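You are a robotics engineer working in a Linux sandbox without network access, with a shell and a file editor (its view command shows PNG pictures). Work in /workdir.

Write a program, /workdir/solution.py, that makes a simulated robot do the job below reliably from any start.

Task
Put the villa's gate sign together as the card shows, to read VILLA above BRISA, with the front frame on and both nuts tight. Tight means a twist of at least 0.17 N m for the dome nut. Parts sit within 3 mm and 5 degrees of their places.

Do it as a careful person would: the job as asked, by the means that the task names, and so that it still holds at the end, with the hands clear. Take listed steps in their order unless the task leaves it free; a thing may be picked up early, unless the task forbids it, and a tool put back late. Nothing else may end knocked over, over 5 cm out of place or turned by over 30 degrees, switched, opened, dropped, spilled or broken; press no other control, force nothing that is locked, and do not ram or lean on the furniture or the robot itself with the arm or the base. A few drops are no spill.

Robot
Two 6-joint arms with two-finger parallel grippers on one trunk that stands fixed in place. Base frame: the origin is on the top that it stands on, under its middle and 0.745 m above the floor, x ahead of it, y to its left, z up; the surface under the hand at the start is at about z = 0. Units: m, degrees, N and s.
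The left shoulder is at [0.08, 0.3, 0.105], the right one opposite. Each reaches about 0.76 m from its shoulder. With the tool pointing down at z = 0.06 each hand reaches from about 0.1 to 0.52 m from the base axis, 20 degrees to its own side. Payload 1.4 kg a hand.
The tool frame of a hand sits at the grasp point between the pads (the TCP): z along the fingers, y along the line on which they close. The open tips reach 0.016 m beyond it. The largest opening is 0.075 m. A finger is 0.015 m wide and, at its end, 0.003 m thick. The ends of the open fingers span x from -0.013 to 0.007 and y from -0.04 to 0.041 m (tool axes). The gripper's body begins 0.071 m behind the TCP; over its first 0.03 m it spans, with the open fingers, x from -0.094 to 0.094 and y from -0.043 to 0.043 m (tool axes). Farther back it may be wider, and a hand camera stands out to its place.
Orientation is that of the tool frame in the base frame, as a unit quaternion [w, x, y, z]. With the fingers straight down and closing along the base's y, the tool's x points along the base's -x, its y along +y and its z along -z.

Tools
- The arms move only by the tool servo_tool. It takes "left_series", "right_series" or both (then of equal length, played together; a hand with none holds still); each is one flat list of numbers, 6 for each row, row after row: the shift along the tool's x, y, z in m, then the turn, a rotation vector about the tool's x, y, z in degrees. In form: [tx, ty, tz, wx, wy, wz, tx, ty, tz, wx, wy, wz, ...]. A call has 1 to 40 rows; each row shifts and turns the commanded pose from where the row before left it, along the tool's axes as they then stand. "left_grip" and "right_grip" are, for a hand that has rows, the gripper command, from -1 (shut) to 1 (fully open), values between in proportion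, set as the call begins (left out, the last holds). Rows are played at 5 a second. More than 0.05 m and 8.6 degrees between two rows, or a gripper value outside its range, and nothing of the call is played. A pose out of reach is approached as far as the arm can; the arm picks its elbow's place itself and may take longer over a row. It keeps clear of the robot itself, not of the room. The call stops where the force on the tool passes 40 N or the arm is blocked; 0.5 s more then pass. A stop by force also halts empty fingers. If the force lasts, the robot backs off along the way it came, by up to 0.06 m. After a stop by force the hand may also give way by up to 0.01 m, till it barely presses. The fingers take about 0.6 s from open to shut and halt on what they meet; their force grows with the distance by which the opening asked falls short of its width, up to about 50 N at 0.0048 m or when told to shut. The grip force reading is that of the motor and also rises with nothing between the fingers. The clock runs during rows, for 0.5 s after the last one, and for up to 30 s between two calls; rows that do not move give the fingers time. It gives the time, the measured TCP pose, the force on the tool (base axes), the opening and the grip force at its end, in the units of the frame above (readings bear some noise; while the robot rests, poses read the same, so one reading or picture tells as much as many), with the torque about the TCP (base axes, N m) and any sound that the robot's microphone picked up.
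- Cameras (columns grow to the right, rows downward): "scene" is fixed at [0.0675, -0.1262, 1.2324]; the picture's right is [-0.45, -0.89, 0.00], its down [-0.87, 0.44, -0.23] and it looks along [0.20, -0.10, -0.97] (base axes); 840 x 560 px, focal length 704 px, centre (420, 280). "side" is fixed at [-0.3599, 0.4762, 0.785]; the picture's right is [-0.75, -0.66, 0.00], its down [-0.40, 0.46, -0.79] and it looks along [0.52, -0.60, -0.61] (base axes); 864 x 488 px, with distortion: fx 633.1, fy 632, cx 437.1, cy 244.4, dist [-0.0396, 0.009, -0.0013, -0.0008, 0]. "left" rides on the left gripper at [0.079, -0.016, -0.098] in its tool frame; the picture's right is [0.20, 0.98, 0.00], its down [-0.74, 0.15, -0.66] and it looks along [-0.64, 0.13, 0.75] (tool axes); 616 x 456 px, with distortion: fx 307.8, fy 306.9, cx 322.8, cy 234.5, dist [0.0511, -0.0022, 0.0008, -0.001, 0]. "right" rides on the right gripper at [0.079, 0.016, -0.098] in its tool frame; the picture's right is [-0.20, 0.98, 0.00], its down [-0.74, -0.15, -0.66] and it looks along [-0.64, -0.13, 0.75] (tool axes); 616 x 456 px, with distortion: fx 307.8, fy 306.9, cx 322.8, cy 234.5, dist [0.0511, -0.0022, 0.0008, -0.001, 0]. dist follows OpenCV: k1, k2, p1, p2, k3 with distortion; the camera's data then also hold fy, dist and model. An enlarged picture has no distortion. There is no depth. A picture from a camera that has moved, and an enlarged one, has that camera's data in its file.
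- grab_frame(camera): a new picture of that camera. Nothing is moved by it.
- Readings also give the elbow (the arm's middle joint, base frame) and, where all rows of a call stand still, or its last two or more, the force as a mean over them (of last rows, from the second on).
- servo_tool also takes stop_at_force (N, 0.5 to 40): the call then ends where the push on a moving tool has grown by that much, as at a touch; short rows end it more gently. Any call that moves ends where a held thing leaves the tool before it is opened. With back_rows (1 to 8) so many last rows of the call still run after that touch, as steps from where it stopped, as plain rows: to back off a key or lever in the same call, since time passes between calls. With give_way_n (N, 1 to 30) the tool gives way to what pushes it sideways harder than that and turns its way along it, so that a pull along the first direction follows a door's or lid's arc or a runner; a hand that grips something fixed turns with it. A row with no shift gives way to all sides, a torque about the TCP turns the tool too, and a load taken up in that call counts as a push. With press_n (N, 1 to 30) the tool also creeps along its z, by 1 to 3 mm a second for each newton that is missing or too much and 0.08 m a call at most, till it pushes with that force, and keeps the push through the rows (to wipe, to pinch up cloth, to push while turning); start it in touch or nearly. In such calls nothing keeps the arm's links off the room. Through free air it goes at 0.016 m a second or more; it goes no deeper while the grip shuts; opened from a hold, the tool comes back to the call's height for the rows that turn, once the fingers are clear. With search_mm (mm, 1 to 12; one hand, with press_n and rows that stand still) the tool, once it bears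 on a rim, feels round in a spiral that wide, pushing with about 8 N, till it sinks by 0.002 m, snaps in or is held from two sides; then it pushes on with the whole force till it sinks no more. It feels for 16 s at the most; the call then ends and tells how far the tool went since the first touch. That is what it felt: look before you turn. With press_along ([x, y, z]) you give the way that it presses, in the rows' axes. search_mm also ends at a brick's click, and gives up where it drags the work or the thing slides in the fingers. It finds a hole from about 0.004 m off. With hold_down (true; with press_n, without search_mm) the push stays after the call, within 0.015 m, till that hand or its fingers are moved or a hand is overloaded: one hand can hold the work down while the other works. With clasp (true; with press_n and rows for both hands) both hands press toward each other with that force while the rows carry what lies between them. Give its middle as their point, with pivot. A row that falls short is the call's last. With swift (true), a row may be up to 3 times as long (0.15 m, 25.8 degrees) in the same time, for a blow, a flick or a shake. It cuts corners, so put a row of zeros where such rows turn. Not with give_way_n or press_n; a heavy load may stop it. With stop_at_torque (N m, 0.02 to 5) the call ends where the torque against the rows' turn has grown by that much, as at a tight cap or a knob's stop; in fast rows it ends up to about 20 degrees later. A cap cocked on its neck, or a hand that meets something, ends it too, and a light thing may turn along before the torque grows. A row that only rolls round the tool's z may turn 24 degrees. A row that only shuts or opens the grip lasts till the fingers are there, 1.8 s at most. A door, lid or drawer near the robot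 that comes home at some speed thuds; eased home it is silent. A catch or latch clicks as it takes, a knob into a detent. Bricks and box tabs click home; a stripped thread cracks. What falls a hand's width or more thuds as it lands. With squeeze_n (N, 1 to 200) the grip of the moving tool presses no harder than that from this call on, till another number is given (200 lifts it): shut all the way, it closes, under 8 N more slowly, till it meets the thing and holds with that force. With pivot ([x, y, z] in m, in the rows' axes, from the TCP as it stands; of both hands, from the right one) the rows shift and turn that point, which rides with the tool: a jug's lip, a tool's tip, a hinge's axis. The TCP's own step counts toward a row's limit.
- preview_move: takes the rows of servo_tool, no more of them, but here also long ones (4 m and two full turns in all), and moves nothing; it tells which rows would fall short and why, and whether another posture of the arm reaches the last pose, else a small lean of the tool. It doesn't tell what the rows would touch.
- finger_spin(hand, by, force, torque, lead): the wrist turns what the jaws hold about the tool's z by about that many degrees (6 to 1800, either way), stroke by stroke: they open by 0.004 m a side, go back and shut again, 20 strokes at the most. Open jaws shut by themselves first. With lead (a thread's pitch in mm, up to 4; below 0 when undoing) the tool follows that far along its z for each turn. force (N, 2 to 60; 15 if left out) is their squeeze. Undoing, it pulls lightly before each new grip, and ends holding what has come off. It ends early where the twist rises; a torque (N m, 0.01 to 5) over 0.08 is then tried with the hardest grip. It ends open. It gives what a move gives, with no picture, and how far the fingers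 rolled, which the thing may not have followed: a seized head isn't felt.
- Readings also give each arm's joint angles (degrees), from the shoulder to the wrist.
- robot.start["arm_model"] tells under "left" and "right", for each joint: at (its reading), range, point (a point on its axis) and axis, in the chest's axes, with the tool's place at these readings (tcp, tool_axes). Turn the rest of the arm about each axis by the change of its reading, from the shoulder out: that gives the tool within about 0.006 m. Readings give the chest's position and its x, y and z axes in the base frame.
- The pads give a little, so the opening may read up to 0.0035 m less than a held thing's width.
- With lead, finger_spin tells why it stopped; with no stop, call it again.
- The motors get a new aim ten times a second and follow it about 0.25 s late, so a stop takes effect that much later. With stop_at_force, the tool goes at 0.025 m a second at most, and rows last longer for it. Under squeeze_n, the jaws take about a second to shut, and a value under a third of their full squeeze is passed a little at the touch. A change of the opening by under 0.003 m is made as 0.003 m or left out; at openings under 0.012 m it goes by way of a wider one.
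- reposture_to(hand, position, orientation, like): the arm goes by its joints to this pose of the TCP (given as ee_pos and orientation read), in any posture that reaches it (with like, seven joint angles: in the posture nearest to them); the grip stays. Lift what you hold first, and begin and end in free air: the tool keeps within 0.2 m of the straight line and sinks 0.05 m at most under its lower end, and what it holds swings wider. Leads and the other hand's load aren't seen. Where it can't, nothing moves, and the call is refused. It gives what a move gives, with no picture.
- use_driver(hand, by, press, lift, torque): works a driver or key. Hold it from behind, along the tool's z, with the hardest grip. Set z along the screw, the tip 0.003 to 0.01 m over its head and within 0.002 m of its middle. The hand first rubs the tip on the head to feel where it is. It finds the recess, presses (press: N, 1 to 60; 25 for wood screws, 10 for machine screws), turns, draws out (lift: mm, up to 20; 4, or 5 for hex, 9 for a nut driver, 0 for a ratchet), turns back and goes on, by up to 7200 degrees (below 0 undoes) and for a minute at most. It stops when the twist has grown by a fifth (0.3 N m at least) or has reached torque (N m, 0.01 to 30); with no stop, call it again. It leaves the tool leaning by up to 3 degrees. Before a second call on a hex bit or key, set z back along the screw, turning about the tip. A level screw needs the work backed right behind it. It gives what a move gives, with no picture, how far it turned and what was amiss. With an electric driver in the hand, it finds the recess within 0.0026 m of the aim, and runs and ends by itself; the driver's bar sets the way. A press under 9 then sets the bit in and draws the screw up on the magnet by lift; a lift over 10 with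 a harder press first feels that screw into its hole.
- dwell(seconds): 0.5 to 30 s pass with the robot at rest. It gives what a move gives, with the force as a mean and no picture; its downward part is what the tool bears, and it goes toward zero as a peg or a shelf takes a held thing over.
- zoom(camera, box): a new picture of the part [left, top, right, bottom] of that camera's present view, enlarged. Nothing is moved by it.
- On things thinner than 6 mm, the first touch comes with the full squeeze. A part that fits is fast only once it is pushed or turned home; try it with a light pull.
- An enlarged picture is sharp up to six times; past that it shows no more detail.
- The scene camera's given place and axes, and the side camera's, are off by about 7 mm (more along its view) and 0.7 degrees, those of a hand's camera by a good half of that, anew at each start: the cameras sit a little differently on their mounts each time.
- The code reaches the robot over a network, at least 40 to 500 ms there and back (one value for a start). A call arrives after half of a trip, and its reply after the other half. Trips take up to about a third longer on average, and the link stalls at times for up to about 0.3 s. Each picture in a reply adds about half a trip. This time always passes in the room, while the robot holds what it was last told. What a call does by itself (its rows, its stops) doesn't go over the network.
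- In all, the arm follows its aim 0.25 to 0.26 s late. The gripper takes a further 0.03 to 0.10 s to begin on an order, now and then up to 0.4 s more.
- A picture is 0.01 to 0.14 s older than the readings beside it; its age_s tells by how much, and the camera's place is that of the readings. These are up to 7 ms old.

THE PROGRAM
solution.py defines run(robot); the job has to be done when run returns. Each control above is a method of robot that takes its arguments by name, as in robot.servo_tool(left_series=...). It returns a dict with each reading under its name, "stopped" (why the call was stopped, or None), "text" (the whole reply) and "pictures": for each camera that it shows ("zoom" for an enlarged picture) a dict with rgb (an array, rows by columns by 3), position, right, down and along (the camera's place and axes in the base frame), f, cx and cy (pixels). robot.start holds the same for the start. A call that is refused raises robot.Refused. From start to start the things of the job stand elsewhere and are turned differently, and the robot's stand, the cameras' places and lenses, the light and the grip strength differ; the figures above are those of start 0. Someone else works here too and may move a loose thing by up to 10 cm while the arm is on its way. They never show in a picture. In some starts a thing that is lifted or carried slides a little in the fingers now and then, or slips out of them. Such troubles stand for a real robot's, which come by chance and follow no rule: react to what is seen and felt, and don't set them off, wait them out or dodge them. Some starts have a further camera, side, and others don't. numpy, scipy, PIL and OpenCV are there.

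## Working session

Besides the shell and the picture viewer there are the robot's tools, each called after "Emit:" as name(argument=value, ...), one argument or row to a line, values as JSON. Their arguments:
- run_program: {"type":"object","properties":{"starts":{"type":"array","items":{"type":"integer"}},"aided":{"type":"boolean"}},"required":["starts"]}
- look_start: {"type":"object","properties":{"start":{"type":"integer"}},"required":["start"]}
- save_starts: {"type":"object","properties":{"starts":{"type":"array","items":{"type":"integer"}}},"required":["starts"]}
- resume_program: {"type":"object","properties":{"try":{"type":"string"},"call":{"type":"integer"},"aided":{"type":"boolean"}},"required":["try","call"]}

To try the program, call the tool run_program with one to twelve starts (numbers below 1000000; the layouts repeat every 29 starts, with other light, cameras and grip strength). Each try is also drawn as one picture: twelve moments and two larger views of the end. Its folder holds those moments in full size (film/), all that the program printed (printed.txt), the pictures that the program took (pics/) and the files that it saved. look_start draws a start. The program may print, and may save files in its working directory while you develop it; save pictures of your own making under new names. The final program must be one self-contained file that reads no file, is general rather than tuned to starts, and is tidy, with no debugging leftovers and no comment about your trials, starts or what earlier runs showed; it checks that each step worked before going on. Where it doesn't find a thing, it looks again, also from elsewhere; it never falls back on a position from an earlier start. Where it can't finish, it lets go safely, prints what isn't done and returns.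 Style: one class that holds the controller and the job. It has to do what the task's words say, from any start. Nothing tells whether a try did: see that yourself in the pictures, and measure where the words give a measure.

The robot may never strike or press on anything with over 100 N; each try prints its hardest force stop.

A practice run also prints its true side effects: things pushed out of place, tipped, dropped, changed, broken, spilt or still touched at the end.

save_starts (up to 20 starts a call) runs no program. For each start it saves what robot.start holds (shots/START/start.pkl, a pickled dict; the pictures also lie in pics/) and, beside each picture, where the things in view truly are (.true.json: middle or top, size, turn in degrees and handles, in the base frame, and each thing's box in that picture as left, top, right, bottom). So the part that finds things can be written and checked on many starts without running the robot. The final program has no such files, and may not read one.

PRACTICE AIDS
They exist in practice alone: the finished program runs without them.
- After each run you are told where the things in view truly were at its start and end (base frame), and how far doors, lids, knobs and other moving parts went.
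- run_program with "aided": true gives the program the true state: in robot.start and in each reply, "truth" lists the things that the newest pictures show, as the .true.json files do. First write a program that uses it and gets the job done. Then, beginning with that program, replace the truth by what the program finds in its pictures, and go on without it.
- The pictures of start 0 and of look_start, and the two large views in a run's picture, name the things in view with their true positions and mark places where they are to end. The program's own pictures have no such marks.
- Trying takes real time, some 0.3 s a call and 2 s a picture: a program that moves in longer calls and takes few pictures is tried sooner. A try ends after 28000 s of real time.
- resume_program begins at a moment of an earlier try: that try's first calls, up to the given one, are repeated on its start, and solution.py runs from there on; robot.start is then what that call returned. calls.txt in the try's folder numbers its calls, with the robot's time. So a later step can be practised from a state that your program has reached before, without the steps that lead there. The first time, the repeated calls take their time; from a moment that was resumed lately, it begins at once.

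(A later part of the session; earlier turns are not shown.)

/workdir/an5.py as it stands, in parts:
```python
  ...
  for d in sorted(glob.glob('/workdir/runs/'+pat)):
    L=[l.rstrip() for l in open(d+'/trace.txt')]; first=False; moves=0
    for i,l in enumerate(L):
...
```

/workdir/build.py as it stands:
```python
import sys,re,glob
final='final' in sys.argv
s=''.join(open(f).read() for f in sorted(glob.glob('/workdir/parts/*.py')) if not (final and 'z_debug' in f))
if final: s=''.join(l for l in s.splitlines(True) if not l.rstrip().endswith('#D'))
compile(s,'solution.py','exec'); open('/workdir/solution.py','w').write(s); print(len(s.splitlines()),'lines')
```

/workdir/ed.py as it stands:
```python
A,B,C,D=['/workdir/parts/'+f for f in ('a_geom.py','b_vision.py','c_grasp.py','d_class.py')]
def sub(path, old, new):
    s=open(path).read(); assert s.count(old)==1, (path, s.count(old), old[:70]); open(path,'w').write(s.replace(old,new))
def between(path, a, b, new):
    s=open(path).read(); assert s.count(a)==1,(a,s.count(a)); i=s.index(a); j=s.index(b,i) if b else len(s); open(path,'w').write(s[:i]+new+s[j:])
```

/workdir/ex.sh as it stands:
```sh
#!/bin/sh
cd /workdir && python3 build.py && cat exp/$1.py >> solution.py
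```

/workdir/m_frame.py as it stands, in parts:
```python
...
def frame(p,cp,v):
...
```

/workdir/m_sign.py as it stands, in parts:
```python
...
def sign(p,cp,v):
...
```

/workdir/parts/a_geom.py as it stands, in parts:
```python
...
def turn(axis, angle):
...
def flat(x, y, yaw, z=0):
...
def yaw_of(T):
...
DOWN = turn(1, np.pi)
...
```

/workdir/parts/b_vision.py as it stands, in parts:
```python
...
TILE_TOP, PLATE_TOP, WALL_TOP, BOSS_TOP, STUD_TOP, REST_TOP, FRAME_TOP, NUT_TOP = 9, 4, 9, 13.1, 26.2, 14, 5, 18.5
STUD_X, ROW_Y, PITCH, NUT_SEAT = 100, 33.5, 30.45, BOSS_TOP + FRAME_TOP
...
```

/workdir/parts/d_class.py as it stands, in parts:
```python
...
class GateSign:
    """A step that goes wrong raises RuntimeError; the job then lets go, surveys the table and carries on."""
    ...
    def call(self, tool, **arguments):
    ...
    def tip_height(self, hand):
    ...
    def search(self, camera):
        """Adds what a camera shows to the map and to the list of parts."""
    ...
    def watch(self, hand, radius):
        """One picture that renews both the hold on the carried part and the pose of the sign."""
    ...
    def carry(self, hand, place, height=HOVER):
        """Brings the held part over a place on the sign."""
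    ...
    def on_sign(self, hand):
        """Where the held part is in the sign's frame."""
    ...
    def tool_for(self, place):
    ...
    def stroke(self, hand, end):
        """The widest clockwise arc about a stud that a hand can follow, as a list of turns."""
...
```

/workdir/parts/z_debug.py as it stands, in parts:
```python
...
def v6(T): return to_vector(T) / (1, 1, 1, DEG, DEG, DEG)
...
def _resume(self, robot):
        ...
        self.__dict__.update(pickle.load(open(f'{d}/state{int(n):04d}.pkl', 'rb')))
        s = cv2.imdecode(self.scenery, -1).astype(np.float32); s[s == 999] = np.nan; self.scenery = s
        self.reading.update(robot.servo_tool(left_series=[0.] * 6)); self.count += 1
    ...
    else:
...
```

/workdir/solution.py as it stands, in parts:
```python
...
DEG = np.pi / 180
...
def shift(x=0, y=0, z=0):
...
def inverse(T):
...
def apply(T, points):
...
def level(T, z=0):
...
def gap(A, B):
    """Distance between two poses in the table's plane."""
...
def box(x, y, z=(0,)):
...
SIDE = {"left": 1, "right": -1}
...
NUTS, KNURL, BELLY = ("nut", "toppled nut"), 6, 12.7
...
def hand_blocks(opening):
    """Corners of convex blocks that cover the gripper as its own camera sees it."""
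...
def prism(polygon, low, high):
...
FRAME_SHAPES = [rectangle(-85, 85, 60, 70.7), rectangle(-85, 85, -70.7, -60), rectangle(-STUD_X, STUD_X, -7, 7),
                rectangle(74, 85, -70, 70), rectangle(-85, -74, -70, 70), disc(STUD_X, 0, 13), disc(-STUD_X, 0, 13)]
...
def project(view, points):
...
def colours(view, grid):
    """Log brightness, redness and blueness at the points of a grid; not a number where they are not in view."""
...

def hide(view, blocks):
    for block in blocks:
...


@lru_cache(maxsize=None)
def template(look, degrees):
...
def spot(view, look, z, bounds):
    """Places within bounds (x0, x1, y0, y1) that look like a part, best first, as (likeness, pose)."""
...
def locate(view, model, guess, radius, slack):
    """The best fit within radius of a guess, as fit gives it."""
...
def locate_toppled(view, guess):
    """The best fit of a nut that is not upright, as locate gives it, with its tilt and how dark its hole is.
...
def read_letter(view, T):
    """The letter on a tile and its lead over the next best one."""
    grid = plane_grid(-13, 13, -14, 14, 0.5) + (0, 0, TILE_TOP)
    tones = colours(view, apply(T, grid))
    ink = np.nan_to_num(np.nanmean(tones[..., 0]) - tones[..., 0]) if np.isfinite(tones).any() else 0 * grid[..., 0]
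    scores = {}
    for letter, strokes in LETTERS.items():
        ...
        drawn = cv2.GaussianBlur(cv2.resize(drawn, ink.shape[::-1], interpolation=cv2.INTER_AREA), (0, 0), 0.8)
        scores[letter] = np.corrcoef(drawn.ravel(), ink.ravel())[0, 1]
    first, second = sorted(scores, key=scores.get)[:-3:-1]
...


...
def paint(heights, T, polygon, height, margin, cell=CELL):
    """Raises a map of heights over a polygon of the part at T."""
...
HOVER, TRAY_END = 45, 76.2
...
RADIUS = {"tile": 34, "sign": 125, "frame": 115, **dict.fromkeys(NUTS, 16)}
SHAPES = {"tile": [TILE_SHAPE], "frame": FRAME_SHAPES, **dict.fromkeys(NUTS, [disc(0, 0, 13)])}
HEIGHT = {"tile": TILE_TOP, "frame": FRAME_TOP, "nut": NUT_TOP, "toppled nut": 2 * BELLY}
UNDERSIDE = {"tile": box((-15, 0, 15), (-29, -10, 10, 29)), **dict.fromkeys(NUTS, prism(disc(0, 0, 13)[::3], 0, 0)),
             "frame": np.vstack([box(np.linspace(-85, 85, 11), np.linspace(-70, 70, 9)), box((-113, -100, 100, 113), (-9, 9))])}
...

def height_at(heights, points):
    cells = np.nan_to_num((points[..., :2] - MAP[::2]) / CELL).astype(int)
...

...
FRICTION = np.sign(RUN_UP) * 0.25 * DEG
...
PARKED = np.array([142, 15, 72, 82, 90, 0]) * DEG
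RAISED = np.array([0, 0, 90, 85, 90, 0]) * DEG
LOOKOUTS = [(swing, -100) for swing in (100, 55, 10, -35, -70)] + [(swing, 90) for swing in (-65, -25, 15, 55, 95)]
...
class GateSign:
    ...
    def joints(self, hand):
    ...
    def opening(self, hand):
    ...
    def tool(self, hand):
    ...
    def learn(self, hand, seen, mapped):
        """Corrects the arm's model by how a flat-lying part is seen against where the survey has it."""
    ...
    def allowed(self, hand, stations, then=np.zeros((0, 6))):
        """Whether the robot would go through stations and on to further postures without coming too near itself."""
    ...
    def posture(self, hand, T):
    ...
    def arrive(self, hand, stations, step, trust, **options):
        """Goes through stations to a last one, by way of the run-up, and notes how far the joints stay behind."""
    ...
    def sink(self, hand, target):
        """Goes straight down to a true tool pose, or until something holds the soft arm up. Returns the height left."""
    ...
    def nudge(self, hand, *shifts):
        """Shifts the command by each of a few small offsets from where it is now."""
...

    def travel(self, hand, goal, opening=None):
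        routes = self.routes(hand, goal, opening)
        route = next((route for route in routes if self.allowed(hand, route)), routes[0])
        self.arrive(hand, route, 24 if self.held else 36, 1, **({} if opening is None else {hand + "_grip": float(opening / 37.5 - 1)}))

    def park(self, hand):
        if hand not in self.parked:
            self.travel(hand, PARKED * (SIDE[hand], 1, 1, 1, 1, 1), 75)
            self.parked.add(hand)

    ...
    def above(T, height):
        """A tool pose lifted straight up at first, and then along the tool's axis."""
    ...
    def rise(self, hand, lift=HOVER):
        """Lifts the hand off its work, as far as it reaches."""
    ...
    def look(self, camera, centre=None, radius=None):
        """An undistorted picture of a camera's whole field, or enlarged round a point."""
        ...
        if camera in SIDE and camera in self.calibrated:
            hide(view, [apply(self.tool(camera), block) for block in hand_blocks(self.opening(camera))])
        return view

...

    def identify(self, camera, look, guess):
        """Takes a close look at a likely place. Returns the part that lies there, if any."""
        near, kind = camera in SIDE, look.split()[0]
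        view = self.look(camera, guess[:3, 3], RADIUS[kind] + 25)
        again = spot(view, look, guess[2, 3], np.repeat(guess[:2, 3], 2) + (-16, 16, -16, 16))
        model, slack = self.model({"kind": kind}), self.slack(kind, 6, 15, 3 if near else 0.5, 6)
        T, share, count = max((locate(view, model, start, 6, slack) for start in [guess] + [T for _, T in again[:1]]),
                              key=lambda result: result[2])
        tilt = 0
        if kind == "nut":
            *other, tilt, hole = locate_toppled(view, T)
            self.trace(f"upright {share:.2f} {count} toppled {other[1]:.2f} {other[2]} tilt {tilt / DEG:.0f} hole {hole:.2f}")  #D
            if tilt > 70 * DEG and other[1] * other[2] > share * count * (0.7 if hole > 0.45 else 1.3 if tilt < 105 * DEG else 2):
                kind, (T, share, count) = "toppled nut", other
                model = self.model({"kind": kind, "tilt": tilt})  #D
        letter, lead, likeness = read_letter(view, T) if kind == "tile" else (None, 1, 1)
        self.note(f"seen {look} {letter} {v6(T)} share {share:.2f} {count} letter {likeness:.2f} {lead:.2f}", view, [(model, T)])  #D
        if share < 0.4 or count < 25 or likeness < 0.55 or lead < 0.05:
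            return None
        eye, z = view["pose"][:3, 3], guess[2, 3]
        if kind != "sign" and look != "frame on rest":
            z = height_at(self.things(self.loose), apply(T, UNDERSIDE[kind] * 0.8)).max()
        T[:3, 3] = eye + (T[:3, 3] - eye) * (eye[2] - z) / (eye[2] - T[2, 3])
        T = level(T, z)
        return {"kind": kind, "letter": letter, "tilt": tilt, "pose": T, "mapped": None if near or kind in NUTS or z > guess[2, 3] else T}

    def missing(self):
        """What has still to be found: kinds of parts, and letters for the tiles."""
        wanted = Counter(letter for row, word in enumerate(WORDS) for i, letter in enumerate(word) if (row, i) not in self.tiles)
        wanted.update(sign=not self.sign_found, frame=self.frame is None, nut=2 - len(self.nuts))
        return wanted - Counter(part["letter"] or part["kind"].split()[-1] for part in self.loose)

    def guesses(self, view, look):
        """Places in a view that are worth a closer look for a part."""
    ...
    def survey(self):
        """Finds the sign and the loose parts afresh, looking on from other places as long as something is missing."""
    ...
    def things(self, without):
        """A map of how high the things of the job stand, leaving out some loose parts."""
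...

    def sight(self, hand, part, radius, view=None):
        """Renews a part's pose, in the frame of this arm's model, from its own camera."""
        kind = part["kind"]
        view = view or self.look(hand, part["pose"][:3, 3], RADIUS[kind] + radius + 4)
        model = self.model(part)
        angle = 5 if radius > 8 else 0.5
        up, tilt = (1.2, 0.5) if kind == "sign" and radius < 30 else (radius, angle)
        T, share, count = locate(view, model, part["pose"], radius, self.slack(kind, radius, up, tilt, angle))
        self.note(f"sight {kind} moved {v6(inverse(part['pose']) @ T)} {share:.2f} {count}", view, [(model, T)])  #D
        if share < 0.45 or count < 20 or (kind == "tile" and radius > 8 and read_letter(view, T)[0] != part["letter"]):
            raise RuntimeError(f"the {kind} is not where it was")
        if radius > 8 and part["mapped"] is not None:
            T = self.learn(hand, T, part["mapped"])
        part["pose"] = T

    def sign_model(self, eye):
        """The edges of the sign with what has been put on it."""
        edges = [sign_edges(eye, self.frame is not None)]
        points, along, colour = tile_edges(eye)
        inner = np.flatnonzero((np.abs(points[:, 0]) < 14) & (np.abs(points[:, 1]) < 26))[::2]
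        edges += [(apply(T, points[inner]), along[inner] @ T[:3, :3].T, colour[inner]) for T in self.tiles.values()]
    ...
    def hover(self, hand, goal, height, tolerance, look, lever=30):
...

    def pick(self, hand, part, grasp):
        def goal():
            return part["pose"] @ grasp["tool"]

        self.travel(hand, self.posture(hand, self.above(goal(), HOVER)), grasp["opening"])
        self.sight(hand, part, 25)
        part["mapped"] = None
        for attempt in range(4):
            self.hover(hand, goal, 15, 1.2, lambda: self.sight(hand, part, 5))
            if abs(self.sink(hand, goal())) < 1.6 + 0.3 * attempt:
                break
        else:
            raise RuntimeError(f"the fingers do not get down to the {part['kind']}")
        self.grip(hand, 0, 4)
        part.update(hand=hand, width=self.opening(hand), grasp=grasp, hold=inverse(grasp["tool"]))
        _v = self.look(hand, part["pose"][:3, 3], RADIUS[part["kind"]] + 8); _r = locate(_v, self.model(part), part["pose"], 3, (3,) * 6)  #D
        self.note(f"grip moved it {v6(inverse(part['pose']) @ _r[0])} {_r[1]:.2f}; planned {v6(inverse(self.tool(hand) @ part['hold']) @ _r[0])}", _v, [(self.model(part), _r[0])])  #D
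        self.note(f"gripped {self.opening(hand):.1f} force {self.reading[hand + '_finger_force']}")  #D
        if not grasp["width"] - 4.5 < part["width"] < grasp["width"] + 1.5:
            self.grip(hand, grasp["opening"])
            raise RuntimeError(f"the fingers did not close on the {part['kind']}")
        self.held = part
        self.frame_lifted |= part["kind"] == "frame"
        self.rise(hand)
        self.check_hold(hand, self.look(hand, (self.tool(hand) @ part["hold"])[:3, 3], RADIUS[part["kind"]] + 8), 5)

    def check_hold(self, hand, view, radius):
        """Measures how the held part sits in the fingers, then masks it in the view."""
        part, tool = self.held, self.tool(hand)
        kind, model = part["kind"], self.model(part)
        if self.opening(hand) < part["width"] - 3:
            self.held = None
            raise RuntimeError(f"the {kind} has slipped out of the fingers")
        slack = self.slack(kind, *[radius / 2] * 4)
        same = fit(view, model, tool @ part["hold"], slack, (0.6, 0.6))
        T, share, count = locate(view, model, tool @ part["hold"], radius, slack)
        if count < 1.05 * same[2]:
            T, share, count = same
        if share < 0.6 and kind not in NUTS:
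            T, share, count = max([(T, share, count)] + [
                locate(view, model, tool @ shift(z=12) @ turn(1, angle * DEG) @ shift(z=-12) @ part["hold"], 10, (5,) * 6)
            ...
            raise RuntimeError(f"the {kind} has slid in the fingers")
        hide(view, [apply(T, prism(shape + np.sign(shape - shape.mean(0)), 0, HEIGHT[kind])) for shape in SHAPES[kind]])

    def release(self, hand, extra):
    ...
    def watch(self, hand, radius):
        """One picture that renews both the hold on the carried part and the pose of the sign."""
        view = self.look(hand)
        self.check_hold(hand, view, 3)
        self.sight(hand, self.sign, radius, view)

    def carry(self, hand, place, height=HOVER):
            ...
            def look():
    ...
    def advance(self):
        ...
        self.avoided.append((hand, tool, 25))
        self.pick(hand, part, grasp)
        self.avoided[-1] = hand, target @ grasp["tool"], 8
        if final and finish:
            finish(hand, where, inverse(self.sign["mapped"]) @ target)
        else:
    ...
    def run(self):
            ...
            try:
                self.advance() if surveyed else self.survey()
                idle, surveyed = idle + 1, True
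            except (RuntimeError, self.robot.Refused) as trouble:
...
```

View /workdir/view/a.png

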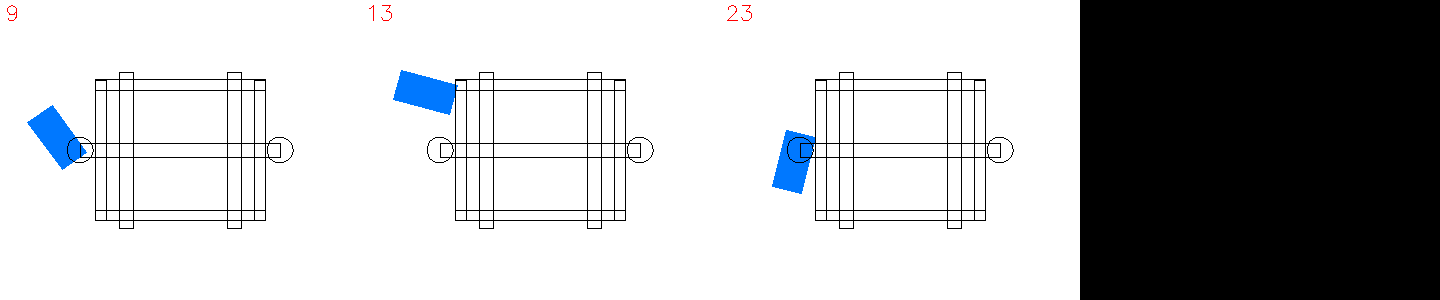

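```bash
cd /workdir && cat > /tmp/e.py <<'E'
from ed import *
# --- 1 drift
sub(D,"RAISED = np.array([0, 0, 90, 85, 90, 0]) * DEG","RAISED = np.array([0, 0, 90, 83, 90, 0]) * DEG")
between(D,"    def travel(self","    def park(",'''    def travel(self, hand, goal, opening=None):
        """A long move. The command drifts a little with every call, so it is reckoned anew from the readings afterward."""
        routes = self.routes(hand, goal, opening)
        route = next((route for route in routes if self.allowed(hand, route)), routes[0])
        grip = {} if opening is None else {hand + "_grip": float(opening / 37.5 - 1)}
        self.arrive(hand, route, 24 if self.held else 36, 1, **grip)
        self.aim[hand], self.lag[hand] = self.joints(hand) - FRICTION, -FRICTION

''')
# --- 2 cover
between(B,"def hide(view, blocks):","@lru_cache",'''def masked(view, blocks):
    """The view with convex blocks, given by their corners, left out of account."""
    hidden = view["hidden"].copy()
    for block in blocks:
        uv, depth = project(view, block)
        if (depth > 1).any():
            cv2.fillConvexPoly(hidden, cv2.convexHull(np.clip(uv, -9999, 9999).astype(np.int32)), 1)
    return {**view, "hidden": hidden}


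''')
between(B,"    tones = colours(view, apply(T, grid))\n    ink","    scores = {}",'''    ink = -colours(view, apply(T, grid))[..., 0]
    seen = np.isfinite(ink)
    if seen.mean() < 0.5:
        return None, 0, 0
''')
sub(B,"np.corrcoef(drawn.ravel(), ink.ravel())[0, 1]","np.corrcoef(drawn[seen], ink[seen])[0, 1]")
sub(B,'"""The letter on a tile and its lead over the next best one."""','"""The letter on a tile, its lead over the next best one, and its likeness."""')
sub(C,"def height_at(",'''def part_blocks(kind, T):
    """Corners of convex blocks that cover a part with a little to spare."""
    return [apply(T, prism(shape + np.sign(shape - shape.mean(0)), 0, HEIGHT[kind])) for shape in SHAPES[kind]]


def height_at(''')
sub(D,'''            hide(view, [apply(self.tool(camera), block) for block in hand_blocks(self.opening(camera))])
        return view''','''            return masked(view, [apply(self.tool(camera), block) for block in hand_blocks(self.opening(camera))])
        return view''')
sub(D,'''        hide(view, [apply(T, prism(shape + np.sign(shape - shape.mean(0)), 0, HEIGHT[kind])) for shape in SHAPES[kind]])
''','''        return masked(view, part_blocks(kind, T))
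''')
sub(D,'"""Measures how the held part sits in the fingers, then masks it in the view."""','"""Measures how the held part sits in the fingers. Returns the view with that part masked."""')
sub(D,'''        view = self.look(hand)
        self.check_hold(hand, view, 3)
        self.sight(hand, self.sign, radius, view)
''','''        self.sight(hand, self.sign, radius, self.check_hold(hand, self.look(hand), 3))
''')
between(D,"    def identify(self","    def missing(",'''    def identify(self, camera, look, guess):
        """Takes a close look at a likely place. Returns the part that lies there, if any."""
        near, kind = camera in SIDE, look.split()[0]
        cover = next((part["pose"] for part in self.loose
                      if part["kind"] == "frame" and look == "tile" and gap(part["pose"], guess) < 170), None)
        view = self.look(camera, guess[:3, 3], RADIUS[kind] + 25)
        view = view if cover is None else masked(view, part_blocks("frame", cover))
        again = spot(view, look, guess[2, 3], np.repeat(guess[:2, 3], 2) + (-16, 16, -16, 16))
        model, slack = self.model({"kind": kind}), self.slack(kind, 6, 15 if cover is None else 3, 3 if near else 0.5, 6)
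        T, share, count = max((locate(view, model, start, 6, slack) for start in [guess] + [T for _, T in again[:1]]),
                              key=lambda result: result[2])
        tilt = 0
        if kind == "nut":
            *other, angle, hole = locate_toppled(view, T)
            self.trace(f"upright {share:.2f} {count} toppled {other[1]:.2f} {other[2]} tilt {angle / DEG:.0f} hole {hole:.2f}")  #D
            odds = (1 if near else 0.7) if hole > 0.45 else 1.3 if angle < 105 * DEG else 2
            if angle > 70 * DEG and other[1] * other[2] > odds * share * count:
                kind, tilt, (T, share, count) = "toppled nut", angle, other
                model = self.model({"kind": kind, "tilt": tilt})  #D
        letter, lead, likeness = read_letter(view, T) if kind == "tile" else (None, 1, 1)
        self.note(f"seen {look} {letter} {v6(T)} share {share:.2f} {count} letter {likeness:.2f} {lead:.2f}", view, [(model, T)])  #D
        if share < 0.4 or count < 25 or likeness < 0.55 or lead < 0.05:
            return None
        eye, z = view["pose"][:3, 3], guess[2, 3]
        if kind != "sign" and look != "frame on rest":
            z = height_at(self.things(self.loose), apply(T, UNDERSIDE[kind] * 0.8)).max()
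        T[:3, 3] = eye + (T[:3, 3] - eye) * (eye[2] - z) / (eye[2] - T[2, 3])
        T = level(T, z)
        return {"kind": kind, "letter": letter, "tilt": tilt, "pose": T,
                "mapped": None if near or kind in NUTS or z > guess[2, 3] or cover is not None else T,
                "cover": None if cover is None or z > 0 else inverse(T) @ cover}

''')
between(D,"    def sight(self","    def sign_model(",'''    def sight(self, hand, part, radius, view=None):
        """Renews a part's pose, in the frame of this arm's model, from its own camera."""
        kind, model, T, rough = part["kind"], self.model(part), part["pose"], radius > 8
        view = whole = view or self.look(hand, T[:3, 3], RADIUS[kind] + radius + 4)
        yaw = 5 if rough else 0.5
        up, tilt = (1.2, 0.5) if kind == "sign" and radius < 30 else (radius, yaw)
        if part["cover"] is not None:
            up, tilt = (2, 0.7) if rough else (0.5, 0.3)
        for reach in (radius, 4) if rough and part["cover"] is not None else (radius,):
            if part["cover"] is not None:
                view = masked(whole, part_blocks("frame", T @ part["cover"]))
            T, share, count = locate(view, model, T, reach, self.slack(kind, radius, up, tilt, yaw))
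        self.note(f"sight {kind} moved {v6(inverse(part['pose']) @ T)} {share:.2f} {count}", view, [(model, T)])  #D
        if share < 0.45 or count < 20 or (kind == "tile" and rough and read_letter(view, T)[0] not in (part["letter"], None)):
            raise RuntimeError(f"the {kind} is not where it was")
        if rough and part["mapped"] is not None:
            T = self.learn(hand, T, part["mapped"])
        part["pose"] = T

''')
between(D,"    def pick(self","        self.grip(hand, 0, 4)",'''    def pick(self, hand, part, grasp):
        """Takes a part up, unless it is a nut that turns out from close by to lie otherwise than was thought."""
        def goal():
            return part["pose"] @ grasp["tool"]

        self.travel(hand, self.posture(hand, self.above(goal(), HOVER)), grasp["opening"])
        seen = self.identify(hand, "nut", part["pose"]) if part["kind"] in NUTS else None
        if seen and abs(seen["tilt"] - part["tilt"]) > 20 * DEG:
            return part.update(seen)
        self.sight(hand, part, 25)
        part["mapped"], extra = None, 0
        for attempt in range(4):
            self.hover(hand, goal, 15, 1.2, lambda: self.sight(hand, part, 5))
            left = self.sink(hand, shift(z=-extra) @ goal()) - extra
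            if abs(left) < 1.6 + 0.3 * attempt:
                break
            extra = np.clip(extra + left / 2, -2, 2)
        else:
            raise RuntimeError(f"the fingers do not get down to the {part['kind']}")
''')
sub(D,'''        self.frame_lifted |= part["kind"] == "frame"
        self.rise(hand)
        self.check_hold(hand, self.look(hand, (self.tool(hand) @ part["hold"])[:3, 3], RADIUS[part["kind"]] + 8), 5)
''','''        self.frame_lifted |= part["kind"] == "frame"
        if part["cover"] is not None:
            self.draw_out(hand, part)
        self.rise(hand)
        self.check_hold(hand, self.look(hand, (self.tool(hand) @ part["hold"])[:3, 3], RADIUS[part["kind"]] + 8), 5)

    def draw_out(self, hand, part):
        """Slides a tile out from under the end of the frame, which juts out over its rest."""
        frame, part["cover"] = part["pose"] @ part["cover"], None
        heights = np.zeros_like(self.fixtures)
        for shape in FRAME_SHAPES:
            paint(heights, frame, shape, 1, 5)
        away = frame[:3, 0] * np.sign((inverse(frame) @ part["pose"])[0, 3])
        face = apply(part["pose"], box(np.linspace(-15, 15, 5), np.linspace(-29, 29, 8)))
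        steps = [away * step + (0, 0, 3) for step in range(5, 60, 5) if height_at(heights, face + away * (step - 5)).any()]
        if steps:
            self.nudge(hand, *steps)
''')
sub(D,'''        self.pick(hand, part, grasp)
''','''        self.pick(hand, part, grasp)
        if not self.held:
            return
''')
sub(D,'''                self.advance() if surveyed else self.survey()
''','''                (self.advance if surveyed else self.survey)()
''')
sub('/workdir/parts/z_debug.py',"        s = cv2.imdecode(self.scenery","        for part in self.loose + [self.sign]:\n            part.setdefault('cover', None); part['tilt'] = part.get('tilt', 0) * (part['kind'] == 'toppled nut')\n        s = cv2.imdecode(self.scenery")
E
PYTHONPATH=. python3 /tmp/e.py && python3 build.py && grep -n "hide(" solution.py | head; cat t15.py | head -40
```

```text
1699 lines
from t6 import *
from mont import mont
import time
ims=[]
L=[('030_start20',n,g) for n,g in ((482,(468,343)),(483,(498.5,253)),(495,(469,343)),(506,(469,343)),(465,(453,400)),(539,(469,343)),(461,(453,400)))]
L+=[('035_start20',n,(244,-54)) for n in (523,529,541,556)]+[('035_start20',n,(226,-37)) for n in (580,584,589)]+[('035_start20',n,(226,-97)) for n in (611,639,666,691)]
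L+=[('036_start20',n,g) for n,g in ((615,(214,2)),(639,(265,-73)),(653,(265,-73)),(647,(265,-73)),(659,(265,-73)),(709,(234,-110)))]
for run,n,g in L:
    v=loadview(zoomfile(run,n)); g=spot(v,'nut',0,np.repeat(g,2)+(-40,40,-40,40))[0][1]; t=time.time()
    T,sh,c=locate(v,nut_edges,g,6,(6,6,.15 if v['pose'][2,3]>600 else 5,.01,.01,.01)); U,s2,c2,tilt,hole=locate_toppled(v,T)
    print(run,n,f'{time.time()-t:.1f}s up {sh:.2f} {c} top {s2:.2f} {c2} ratio {s2*c2/sh/c:.2f} tilt {tilt/DEG:.0f} hole {hole:.2f}',S.v6(U))
    im=S._overlay(v,[(partial(nut_edges,tilt=tilt),U)]); uv,d=project(v,apply(U,[(0,0,10)])); r=int(20*v['f']/d[0])
    ims.append(cv2.resize(cv2.getRectSubPix(im,(2*r,2*r),tuple(map(float,uv[0]))),(280,280),interpolation=cv2.INTER_CUBIC))
mont(ims,'view/a.png',6,1)
```

```bash
cd /workdir && cat > t16.py <<'E'
from t6 import *
import re
for d in sorted(glob.glob('runs/0[23][057]*')):
    L=[l.rstrip() for l in open(d+'/trace.txt')]
    for i,l in enumerate(L):
        if re.search(r'== (toppled )?nut',l):
            s=[k for k in L[i+1:i+8] if 'sight' in k and 'nut' in k][:1]
            if not s: continue
            n=int(s[0].split()[0]); g=np.array(l.split('[')[1].split(']')[0].split(),float)[:2]
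            try: v=loadview(zoomfile(d[5:],n))
            except Exception as e: print('x',end=''); continue
            sp=spot(v,'nut',0,np.repeat(g,2)+(-40,40,-40,40))
            if not sp: print('no spot');continue
            T,sh,c=locate(v,nut_edges,sp[0][1],6,(6,6,5,.01,.01,.01)); 
            z=T[2,3]
            U,s2,c2,tilt,hole=locate_toppled(v,T)
            print(d[5:],n,'TOP' if 'toppled' in l else 'up ',f'z {z:.1f} up {sh:.2f} {c} top {s2:.2f} {c2} ratio {s2*c2/max(sh*c,1e-3):.2f} tilt {tilt/DEG:.0f} hole {hole:.2f}')
E
python3 t16.py 2>&1 | head -70
```

```text
020_start1 364 up  z 4.9 up 0.88 60 top 0.79 73 ratio 1.09 tilt 179 hole 0.31
020_start1 481 up  z 5.7 up 0.91 62 top 0.77 71 ratio 0.97 tilt 175 hole 0.25
020_start1 500 up  z 11.2 up 0.81 55 top 0.73 67 ratio 1.10 tilt 175 hole 0.17
020_start2 599 up  z -4.9 up 0.68 46 top 0.74 50 ratio 1.18 tilt 51 hole 0.23
020_start2 713 up  z -8.2 up 0.46 31 top 0.66 61 ratio 2.86 tilt 151 hole 0.28
020_start2 729 up  z -0.7 up 0.76 52 top 0.73 67 ratio 1.23 tilt 176 hole 0.23
025_start3 459 up  z 3.5 up 0.84 57 top 0.80 74 ratio 1.25 tilt 175 hole 0.29
025_start3 587 up  z 6.3 up 0.76 52 top 0.74 68 ratio 1.26 tilt 173 hole 0.32
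025_start4 457 up  z 5.8 up 0.84 57 top 0.65 60 ratio 0.82 tilt 176 hole 0.15
025_start4 571 up  z 4.2 up 0.81 55 top 0.76 70 ratio 1.20 tilt 174 hole 0.31
025_start5 544 up  z 2.9 up 0.82 56 top 0.65 60 ratio 0.85 tilt 175 hole 0.15
025_start5 661 up  z 3.7 up 0.82 56 top 0.84 57 ratio 1.04 tilt 48 hole 0.12
025_start5 686 up  z 5.2 up 0.78 53 top 0.72 66 ratio 1.15 tilt 176 hole 0.31
Traceback (most recent call last):
  File "/workdir/t16.py", line 4, in <module>
    L=[l.rstrip() for l in open(d+'/trace.txt')]
                           ~~~~^^^^^^^^^^^^^^^^
FileNotFoundError: [Errno 2] No such file or directory: 'runs/027_start5/trace.txt'
```

```bash
cd /workdir && sed -i "s#glob.glob('runs/0\[23\]\[057\]\*')#glob.glob('runs/03[07]*')#" t16.py && python3 t16.py 2>&1 | head -60; python3 t15.py 2>&1 | cut -c1-100 | head -30
```

```text
030_start20 459 up  z 2.5 up 0.72 49 top 0.75 69 ratio 1.47 tilt 174 hole 0.27
030_start20 495 up  z 4.9 up 0.43 29 top 0.84 57 ratio 3.86 tilt 92 hole -0.03
030_start20 506 up  z 6.7 up 0.40 27 top 0.75 69 ratio 4.83 tilt 90 hole 0.73
030_start20 567 up  z 4.4 up 0.68 46 top 0.71 65 ratio 1.48 tilt 176 hole 0.27
030_start20 715 up  z 4.2 up 0.41 28 top 0.76 52 ratio 3.45 tilt 91 hole -0.13
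030_start20 724 up  z 5.2 up 0.41 28 top 0.78 72 ratio 4.89 tilt 90 hole 0.63
030_start20 741 up  z 1.8 up 0.43 29 top 0.87 59 ratio 4.14 tilt 92 hole -0.13
030_start20 804 up  z 0.6 up 0.40 27 top 0.83 76 ratio 5.86 tilt 90 hole 0.34
030_start27 441 up  z 3.5 up 0.85 58 top 0.83 76 ratio 1.27 tilt 175 hole 0.32
030_start27 552 up  z 4.6 up 0.88 60 top 0.80 74 ratio 1.12 tilt 179 hole 0.29
030_start27 578 up  z 5.5 up 0.75 51 top 0.71 65 ratio 1.20 tilt 173 hole 0.16
030_start9 495 up  z 0.6 up 0.56 38 top 0.68 63 ratio 2.03 tilt 154 hole 0.32
030_start9 517 up  z 1.1 up 0.81 55 top 0.68 63 ratio 0.97 tilt 174 hole 0.28
030_start9 664 up  z -9.5 up 0.76 52 top 0.72 66 ratio 1.19 tilt 164 hole 0.08
030_start9 675 up  z -2.6 up 0.85 58 top 0.75 51 ratio 0.77 tilt 84 hole 0.15
030_start9 699 up  z 2.0 up 0.79 54 top 0.71 65 ratio 1.07 tilt 171 hole 0.31
037_start13 557 up  z -5.7 up 0.78 53 top 0.72 49 ratio 0.85 tilt 86 hole -0.07
037_start13 681 up  z 6.4 up 0.75 51 top 0.53 49 ratio 0.68 tilt 170 hole 0.04
037_start13 699 up  z 6.8 up 0.76 52 top 0.74 68 ratio 1.26 tilt 174 hole 0.30
037_start14 613 up  z -1.9 up 0.74 50 top 0.67 62 ratio 1.14 tilt 177 hole 0.28
037_start14 640 up  z -5.2 up 0.85 58 top 0.68 63 ratio 0.87 tilt 174 hole 0.15
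037_start14 761 up  z 4.8 up 0.82 56 top 0.78 53 ratio 0.90 tilt 57 hole 0.13
037_start20 462 up  z 2.3 up 0.85 58 top 0.78 72 ratio 1.14 tilt 173 hole 0.29
037_start20 592 up  z 2.4 up 0.84 57 top 0.77 71 ratio 1.15 tilt 174 hole 0.27
037_start23 1186 up  z 1.4 up 0.85 58 top 0.76 70 ratio 1.08 tilt 176 hole 0.33
037_start23 1218 TOP z 8.0 up 0.79 54 top 0.94 64 ratio 1.40 tilt 90 hole -0.05
037_start23 1245 TOP z 6.1 up 0.76 52 top 0.75 69 ratio 1.30 tilt 173 hole 0.34
037_start23 1272 TOP z 6.3 up 0.81 55 top 0.78 72 ratio 1.27 tilt 173 hole 0.31
037_start23 1292 TOP z -3.1 up 0.62 42 top 0.76 70 ratio 2.05 tilt 169 hole 0.37
037_start23 1320 TOP z 19.1 up 0.66 45 top 0.91 62 ratio 1.90 tilt 92 hole -0.08
037_start23 1346 TOP z -8.2 up 0.62 42 top 0.58 53 ratio 1.18 tilt 169 hole 0.19
037_start23 1356 TOP z 6.2 up 0.76 52 top 0.67 62 ratio 1.05 tilt 170 hole 0.23
037_start23 1370 TOP z 6.6 up 0.81 55 top 0.72 49 ratio 0.79 tilt 94 hole 0.12
037_start23 1382 TOP z 9.4 up 0.81 55 top 0.69 47 ratio 0.73 tilt 86 hole -0.02
037_start23 1393 TOP z 8.3 up 0.78 53 top 0.74 68 ratio 1.22 tilt 176 hole 0.20
037_start23 1404 TOP z 8.8 up 0.72 49 top 0.62 57 ratio 1.00 tilt 172 hole 0.04
037_start23 1416 TOP z -1.9 up 0.63 43 top 0.70 64 ratio 1.64 tilt 156 hole 0.22
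037_start6 385 up  z -1.9 up 0.87 59 top 0.83 76 ratio 1.23 tilt 176 hole 0.26
037_start6 507 up  z 0.4 up 0.74 50 top 0.73 67 ratio 1.33 tilt 175 hole 0.30
037_start7 541 up  z -5.6 up 0.85 58 top 0.74 68 ratio 1.02 tilt 175 hole 0.30
037_start7 568 up  z -7.2 up 0.81 55 top 0.65 60 ratio 0.88 tilt 176 hole 0.19
037_start7 680 up  z -5.9 up 0.82 56 top 0.75 69 ratio 1.12 tilt 175 hole 0.19
037_start7 703 up  z 1.1 up 0.84 57 top 0.74 68 ratio 1.05 tilt 172 hole 0.30
030_start20 482 0.8s up 0.40 27 top 0.82 56 ratio 4.30 tilt 93 hole -0.07 [466.3  344.72  -2.51   0.
030_start20 483 0.7s up 0.93 63 top 0.91 62 ratio 0.97 tilt 45 hole 0.03 [498.43 253.3   -6.74   0. 
030_start20 495 0.7s up 0.43 29 top 0.84 57 ratio 3.86 tilt 92 hole -0.03 [461.83 352.79   0.41   0.
030_start20 506 0.8s up 0.40 27 top 0.75 69 ratio 4.83 tilt 90 hole 0.73 [468.93 363.31   0.92   0. 
030_start20 465 0.9s up 0.68 46 top 0.72 49 ratio 1.13 tilt 66 hole 0.21 [448.07 410.13  -4.43   0. 
030_start20 539 0.8s up 0.38 26 top 0.71 48 ratio 3.41 tilt 93 hole -0.01 [471.8  351.39   9.56   0.
030_start20 461 0.9s up 0.74 50 top 0.61 56 ratio 0.93 tilt 167 hole 0.30 [448.94 410.09  -4.36   0.
035_start20 523 0.5s up 0.46 31 top 0.90 83 ratio 5.30 tilt 157 hole 0.80 [245.81 -57.06  -6.65   0.
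035_start20 529 0.7s up 0.37 25 top 0.82 56 ratio 5.02 tilt 163 hole 0.35 [226.69 -65.7   10.33   0.
035_start20 541 0.8s up 0.78 53 top 0.74 68 ratio 1.22 tilt 145 hole 0.10 [232.26 -31.69   1.74   0.
035_start20 556 0.5s up 0.38 26 top 0.91 84 ratio 7.71 tilt 162 hole 0.86 [225.27 -66.55   2.81   0.
035_start20 580 0.8s up 0.81 55 top 0.71 65 ratio 1.03 tilt 179 hole 0.82 [223.39 -32.84   4.36   0.
035_start20 584 0.8s up 0.76 52 top 0.73 67 ratio 1.23 tilt 179 hole 0.82 [223.52 -33.25   3.48  -0.
035_start20 589 0.8s up 0.51 35 top 0.79 73 ratio 3.22 tilt 178 hole 0.11 [211.9  -14.17   3.44   0.
035_start20 611 0.8s up 0.74 50 top 0.74 68 ratio 1.37 tilt 174 hole 0.86 [225.39 -96.14   2.06   0.
035_start20 639 0.8s up 0.74 50 top 0.73 67 ratio 1.33 tilt 178 hole 0.92 [225.42 -94.46   3.31  -0.
035_start20 666 0.8s up 0.84 57 top 0.77 71 ratio 1.15 tilt 177 hole 0.90 [ 226.5   -95.97    1.93  
035_start20 691 0.8s up 0.78 53 top 0.76 70 ratio 1.29 tilt 170 hole 0.93 [226.31 -96.57   1.85   0.
036_start20 615 0.8s up 0.57 39 top 0.74 68 ratio 2.25 tilt 155 hole 0.62 [ 214.72   -0.94   -6.19  
036_start20 639 0.7s up 0.57 39 top 0.85 58 ratio 2.21 tilt 95 hole -0.05 [265.81 -74.23  -3.72   0.
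036_start20 653 0.7s up 0.54 37 top 0.85 58 ratio 2.46 tilt 95 hole -0.05 [265.76 -74.16  -3.58   0.
036_start20 647 0.8s up 0.43 29 top 0.88 60 ratio 4.28 tilt 87 hole 0.08 [252.4  -54.17   1.62   0. 
036_start20 659 0.8s up 0.59 40 top 0.81 55 ratio 1.89 tilt 90 hole -0.01 [259.27 -49.85   2.99   0.
036_start20 709 0.8s up 0.62 42 top 0.65 60 ratio 1.51 tilt 130 hole 0.11 [ 232.71 -108.01   -3.87  
```

```bash
cd /workdir && cat > /tmp/e.py <<'E'
from ed import *
sub(D,"odds = (1 if near else 0.7) if hole > 0.45 else 1.3 if angle < 105 * DEG else 2\n","odds = 0.7 if hole > 0.5 else 1.25 if angle < 105 * DEG else 2.5\n")
E
PYTHONPATH=. python3 /tmp/e.py; grep "== nut" runs/037_start6/trace.txt | cut -c1-120; ls runs/037_start6/state* | tail -4
cat > exp/x14.py <<'E'

def run(robot):
    g = GateSign(robot)
    def start_nut(hand, end, _):
        part, yaws = g.held, g.stroke(hand, end)
        place = flat(STUD_X * end, 0, yaws[0] - yaw_of(inverse(part["hold"]) @ DOWN), STUD_TOP)
        g.carry(hand, place)
        g.hover(hand, lambda: g.tool_for(place), 16, 3, lambda: g.watch(hand, 4), 12)
        def at(): return v6(g.on_sign(hand))[:3] - (STUD_X * end, 0, 0)
        for off in ((0,0),(8,0),(0,0),(0,8),(1.5,0),(-1.5,0),(0,1.5),(0,-1.5),(2.5,0),(-2.5,0),(0,2.5),(0,-2.5),(0,0)):
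            p = shift(*off) @ place
            g.hover(hand, lambda: g.tool_for(p), 4, 0.5, lambda: g.watch(hand, 4), 12)
            a = at(); za = g.tip_height(hand)
            g.sink(hand, g.tool_for(shift(z=-5.5) @ p)); b = at(); zb = g.tip_height(hand)
            line = f'{off} hover {a} sunk {b} tip {zb:.2f}'
            if off in ((2.5,0),(-2.5,0),(0,2.5),(0,-2.5)):
                r = g.call('servo_tool', **{hand + '_series': [0.] * 12}, press_n=4, search_mm=4)
                g.aim[hand] = g.joints(hand)
                line += f" searched {at()} tip {g.tip_height(hand):.2f} {r['stopped']} {[k for k in r if len(k) > 30]} t {r['clock']}"
                g.watch(hand, 4); line += f' seen {at()} sign {v6(g.sign["pose"])}'
            print(line)
            g.rise(hand, 8)
        raise SystemExit
    g.start_nut = start_nut
    try:
        for _ in range(4): g.advance()
    except SystemExit: pass
E
./ex.sh x14
```

```text
381 635s == nut None at [460. -82.   0.   0.] right cost 0.6 grasp 25.5 0.0 to 1
503 930s == nut None at [393.  26.   0.   0.] right cost 0.8 grasp 25.5 0.0 to -1
runs/037_start6/state0325.pkl
runs/037_start6/state0349.pkl
runs/037_start6/state0381.pkl
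runs/037_start6/state0503.pkl
1699 lines
```

```bash
cd /workdir && echo "/workdir/runs/037_start6 381" > resume.txt
```

```text
(no output)
```

Emit:
resume_program(
  try="037_start6",
  call=381,
)

```text
start 6: the program ran to its end; ended at 896 s after 144 calls; force stops 0; side effects: sign nut is still touched; picture: runs/038_start6/film.png
truly, at the start (base frame, m): letter tile middle [0.398, -0.475, 0.005], turned 137.0 degrees; letter tile middle [0.258, -0.064, 0.005], turned 5.0 degrees; letter tile middle [0.273, -0.586, 0.005], turned 64.0 degrees; letter tile middle [0.34, 0.14, 0.005], turned -54.0 degrees; letter tile middle [0.39, -0.089, 0.005], turned -118.0 degrees; letter tile middle [0.453, 0.04, 0.005], turned -28.0 degrees; letter tile middle [0.189, -0.147, 0.005], turned 27.0 degrees; letter tile middle [0.188, -0.53, 0.005], turned -53.0 degrees; letter tile middle [0.145, 0.069, 0.005], turned -42.0 degrees; letter tile middle [0.059, -0.093, 0.005], turned 106.0 degrees; front frame middle [0.539, -0.552, 0.017], turned -90.0 degrees; dome nut middle [0.393, 0.028, 0.009], turned -85.0 degrees; dome nut middle [0.458, -0.08, 0.009], turned -84.0 degrees; clay flower pot middle [0.435, 0.25, 0.043], turned -90.0 degrees; sign back middle [0.334, -0.25, 0.013], turned -90.0 degrees; sign card middle [0.682, -0.192, 0.133], turned -91.0 degrees
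truly, at the end (base frame, m): letter tile middle [0.352, -0.189, 0.009], turned -91.0 degrees; letter tile middle [0.284, -0.248, 0.009], turned -91.0 degrees; letter tile middle [0.351, -0.249, 0.009], turned -91.0 degrees; letter tile middle [0.35, -0.279, 0.009], turned -91.0 degrees; letter tile middle [0.283, -0.309, 0.009], turned -91.0 degrees; letter tile middle [0.285, -0.188, 0.009], turned -91.0 degrees; letter tile middle [0.285, -0.218, 0.009], turned -91.0 degrees; letter tile middle [0.352, -0.219, 0.009], turned -91.0 degrees; letter tile middle [0.283, -0.278, 0.009], turned -91.0 degrees; letter tile middle [0.35, -0.309, 0.009], turned -91.0 degrees; front frame middle [0.317, -0.249, 0.016], turned 89.0 degrees; dome nut middle [0.393, 0.028, 0.009], turned -85.0 degrees; dome nut middle [0.316, -0.348, 0.039], turned 79.0 degrees; sign back middle [0.332, -0.249, 0.013], turned -91.0 degrees; frame rest middle [0.539, -0.552, 0.007], turned -90.0 degrees; sign card middle [0.682, -0.192, 0.133], turned -91.0 degrees
(0, 0) hover [ 0.06  0.3  30.15] sunk [-0.54 -0.4  24.67] tip 28.40
(8, 0) hover [ 7.83  0.44 29.62] sunk [ 7.82  0.64 26.92] tip 30.90
(0, 0) hover [ 0.25 -0.07 30.21] sunk [ 0.64  0.23 24.69] tip 28.51
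(0, 8) hover [ 0.11  8.14 29.91] sunk [ 0.3   8.53 26.71] tip 30.88
(1.5, 0) hover [ 1.66 -0.2  29.59] sunk [ 1.4   0.44 24.58] tip 28.81
(-1.5, 0) hover [-1.52 -0.08 30.17] sunk [ 0.74 -0.34 26.12] tip 30.64
(0, 1.5) hover [ 0.07  1.37 29.83] sunk [ 0.56  0.91 24.13] tip 28.61
(0, -1.5) hover [ 0.33 -1.57 30.79] sunk [ 0.44 -1.08 23.78] tip 28.06
(2.5, 0) hover [ 2.33  0.18 30.86] sunk [ 1.67  0.13 24.3 ] tip 28.83 searched [ 1.53  0.07 22.77] tip 27.21 None ["right joints allow a turn about the tool's z of", 'the right tool went since the first touch'] t 765.9 seen [ 0.51  0.05 23.18] sign [ 321.15 -252.27   -0.35   -0.27   -0.19  -89.39]
(-2.5, 0) hover [-2.55  0.64 29.78] sunk [-2.4  -0.41 25.2 ] tip 29.30 searched [-0.31  0.23 22.25] tip 26.41 None ["right joints allow a turn about the tool's z of", 'the right tool went since the first touch'] t 799.4 seen [-0.63 -0.25 22.17] sign [ 321.77 -253.     -0.46   -0.27   -0.31  -89.24]
(0, 2.5) hover [ 0.41  2.38 30.2 ] sunk [ 0.51  3.45 24.5 ] tip 28.76 searched [-0.52 -1.1  21.01] tip 25.25 None ["right joints allow a turn about the tool's z of", 'the right tool went since the first touch'] t 835.7 seen [-0.56 -0.08 21.68] sign [ 321.32 -252.42   -0.65   -0.25   -0.15  -89.35]
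(0, -2.5) hover [-0.57 -3.07 29.69] sunk [-0.77 -3.4  24.27] tip 28.24 searched [-2.64 -0.41 20.32] tip 24.21 None ["right joints allow a turn about the tool's z of", 'the right tool went since the first touch'] t 874.8 seen [-1.21 -0.06 20.33] sign [ 320.31 -250.59   -0.     -0.25    0.09  -89.36]
(0, 0) hover [-0.33  0.58 29.79] sunk [-0.95 -0.19 20.24] tip 24.91
```

```bash
cd /workdir && rm -f resume.txt && cat > /tmp/e.py <<'E'
from ed import *
between(D,"    def start_nut(self","        self.held, self.nuts[end] = None, False",'''    def touch_stud(self, hand, place, tolerance):
        """Presses the held nut lightly down at a place over a stud. Returns how high the fingertips then are."""
        self.hover(hand, lambda: self.tool_for(place), 4, tolerance, lambda: self.watch(hand, 4), 12)
        self.sink(hand, self.tool_for(shift(z=-5.5) @ place))
        return self.tip_height(hand)

    def start_nut(self, hand, end, _):
        """Feels the stud's top with the held nut's face, sets the nut on so that it drops lower, and gives it a turn."""
        part, yaws = self.held, self.stroke(hand, end)
        place = flat(STUD_X * end, 0, yaws[0] - yaw_of(inverse(part["hold"]) @ DOWN), STUD_TOP)
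        self.carry(hand, place)
        self.hover(hand, lambda: self.tool_for(place), 16, 3, lambda: self.watch(hand, 4), 12)
        top = self.touch_stud(hand, shift(7.5 * end) @ place, 1.2)
        for x, y in ((0, 0), (0, 0), (0.8, 0), (-0.8, 0), (0, 0.8), (0, -0.8)):
            self.rise(hand, 6)
            drop = top - self.touch_stud(hand, shift(x, y) @ place, 0.5)
            self.trace(f"drop {drop:.2f}")  #D
            if drop > 1.4:
                break
        else:
            raise RuntimeError("the nut does not go onto its stud")
''')
E
PYTHONPATH=. python3 /tmp/e.py && python3 build.py && cp -r parts keep/v4
```

```text
1707 lines
```

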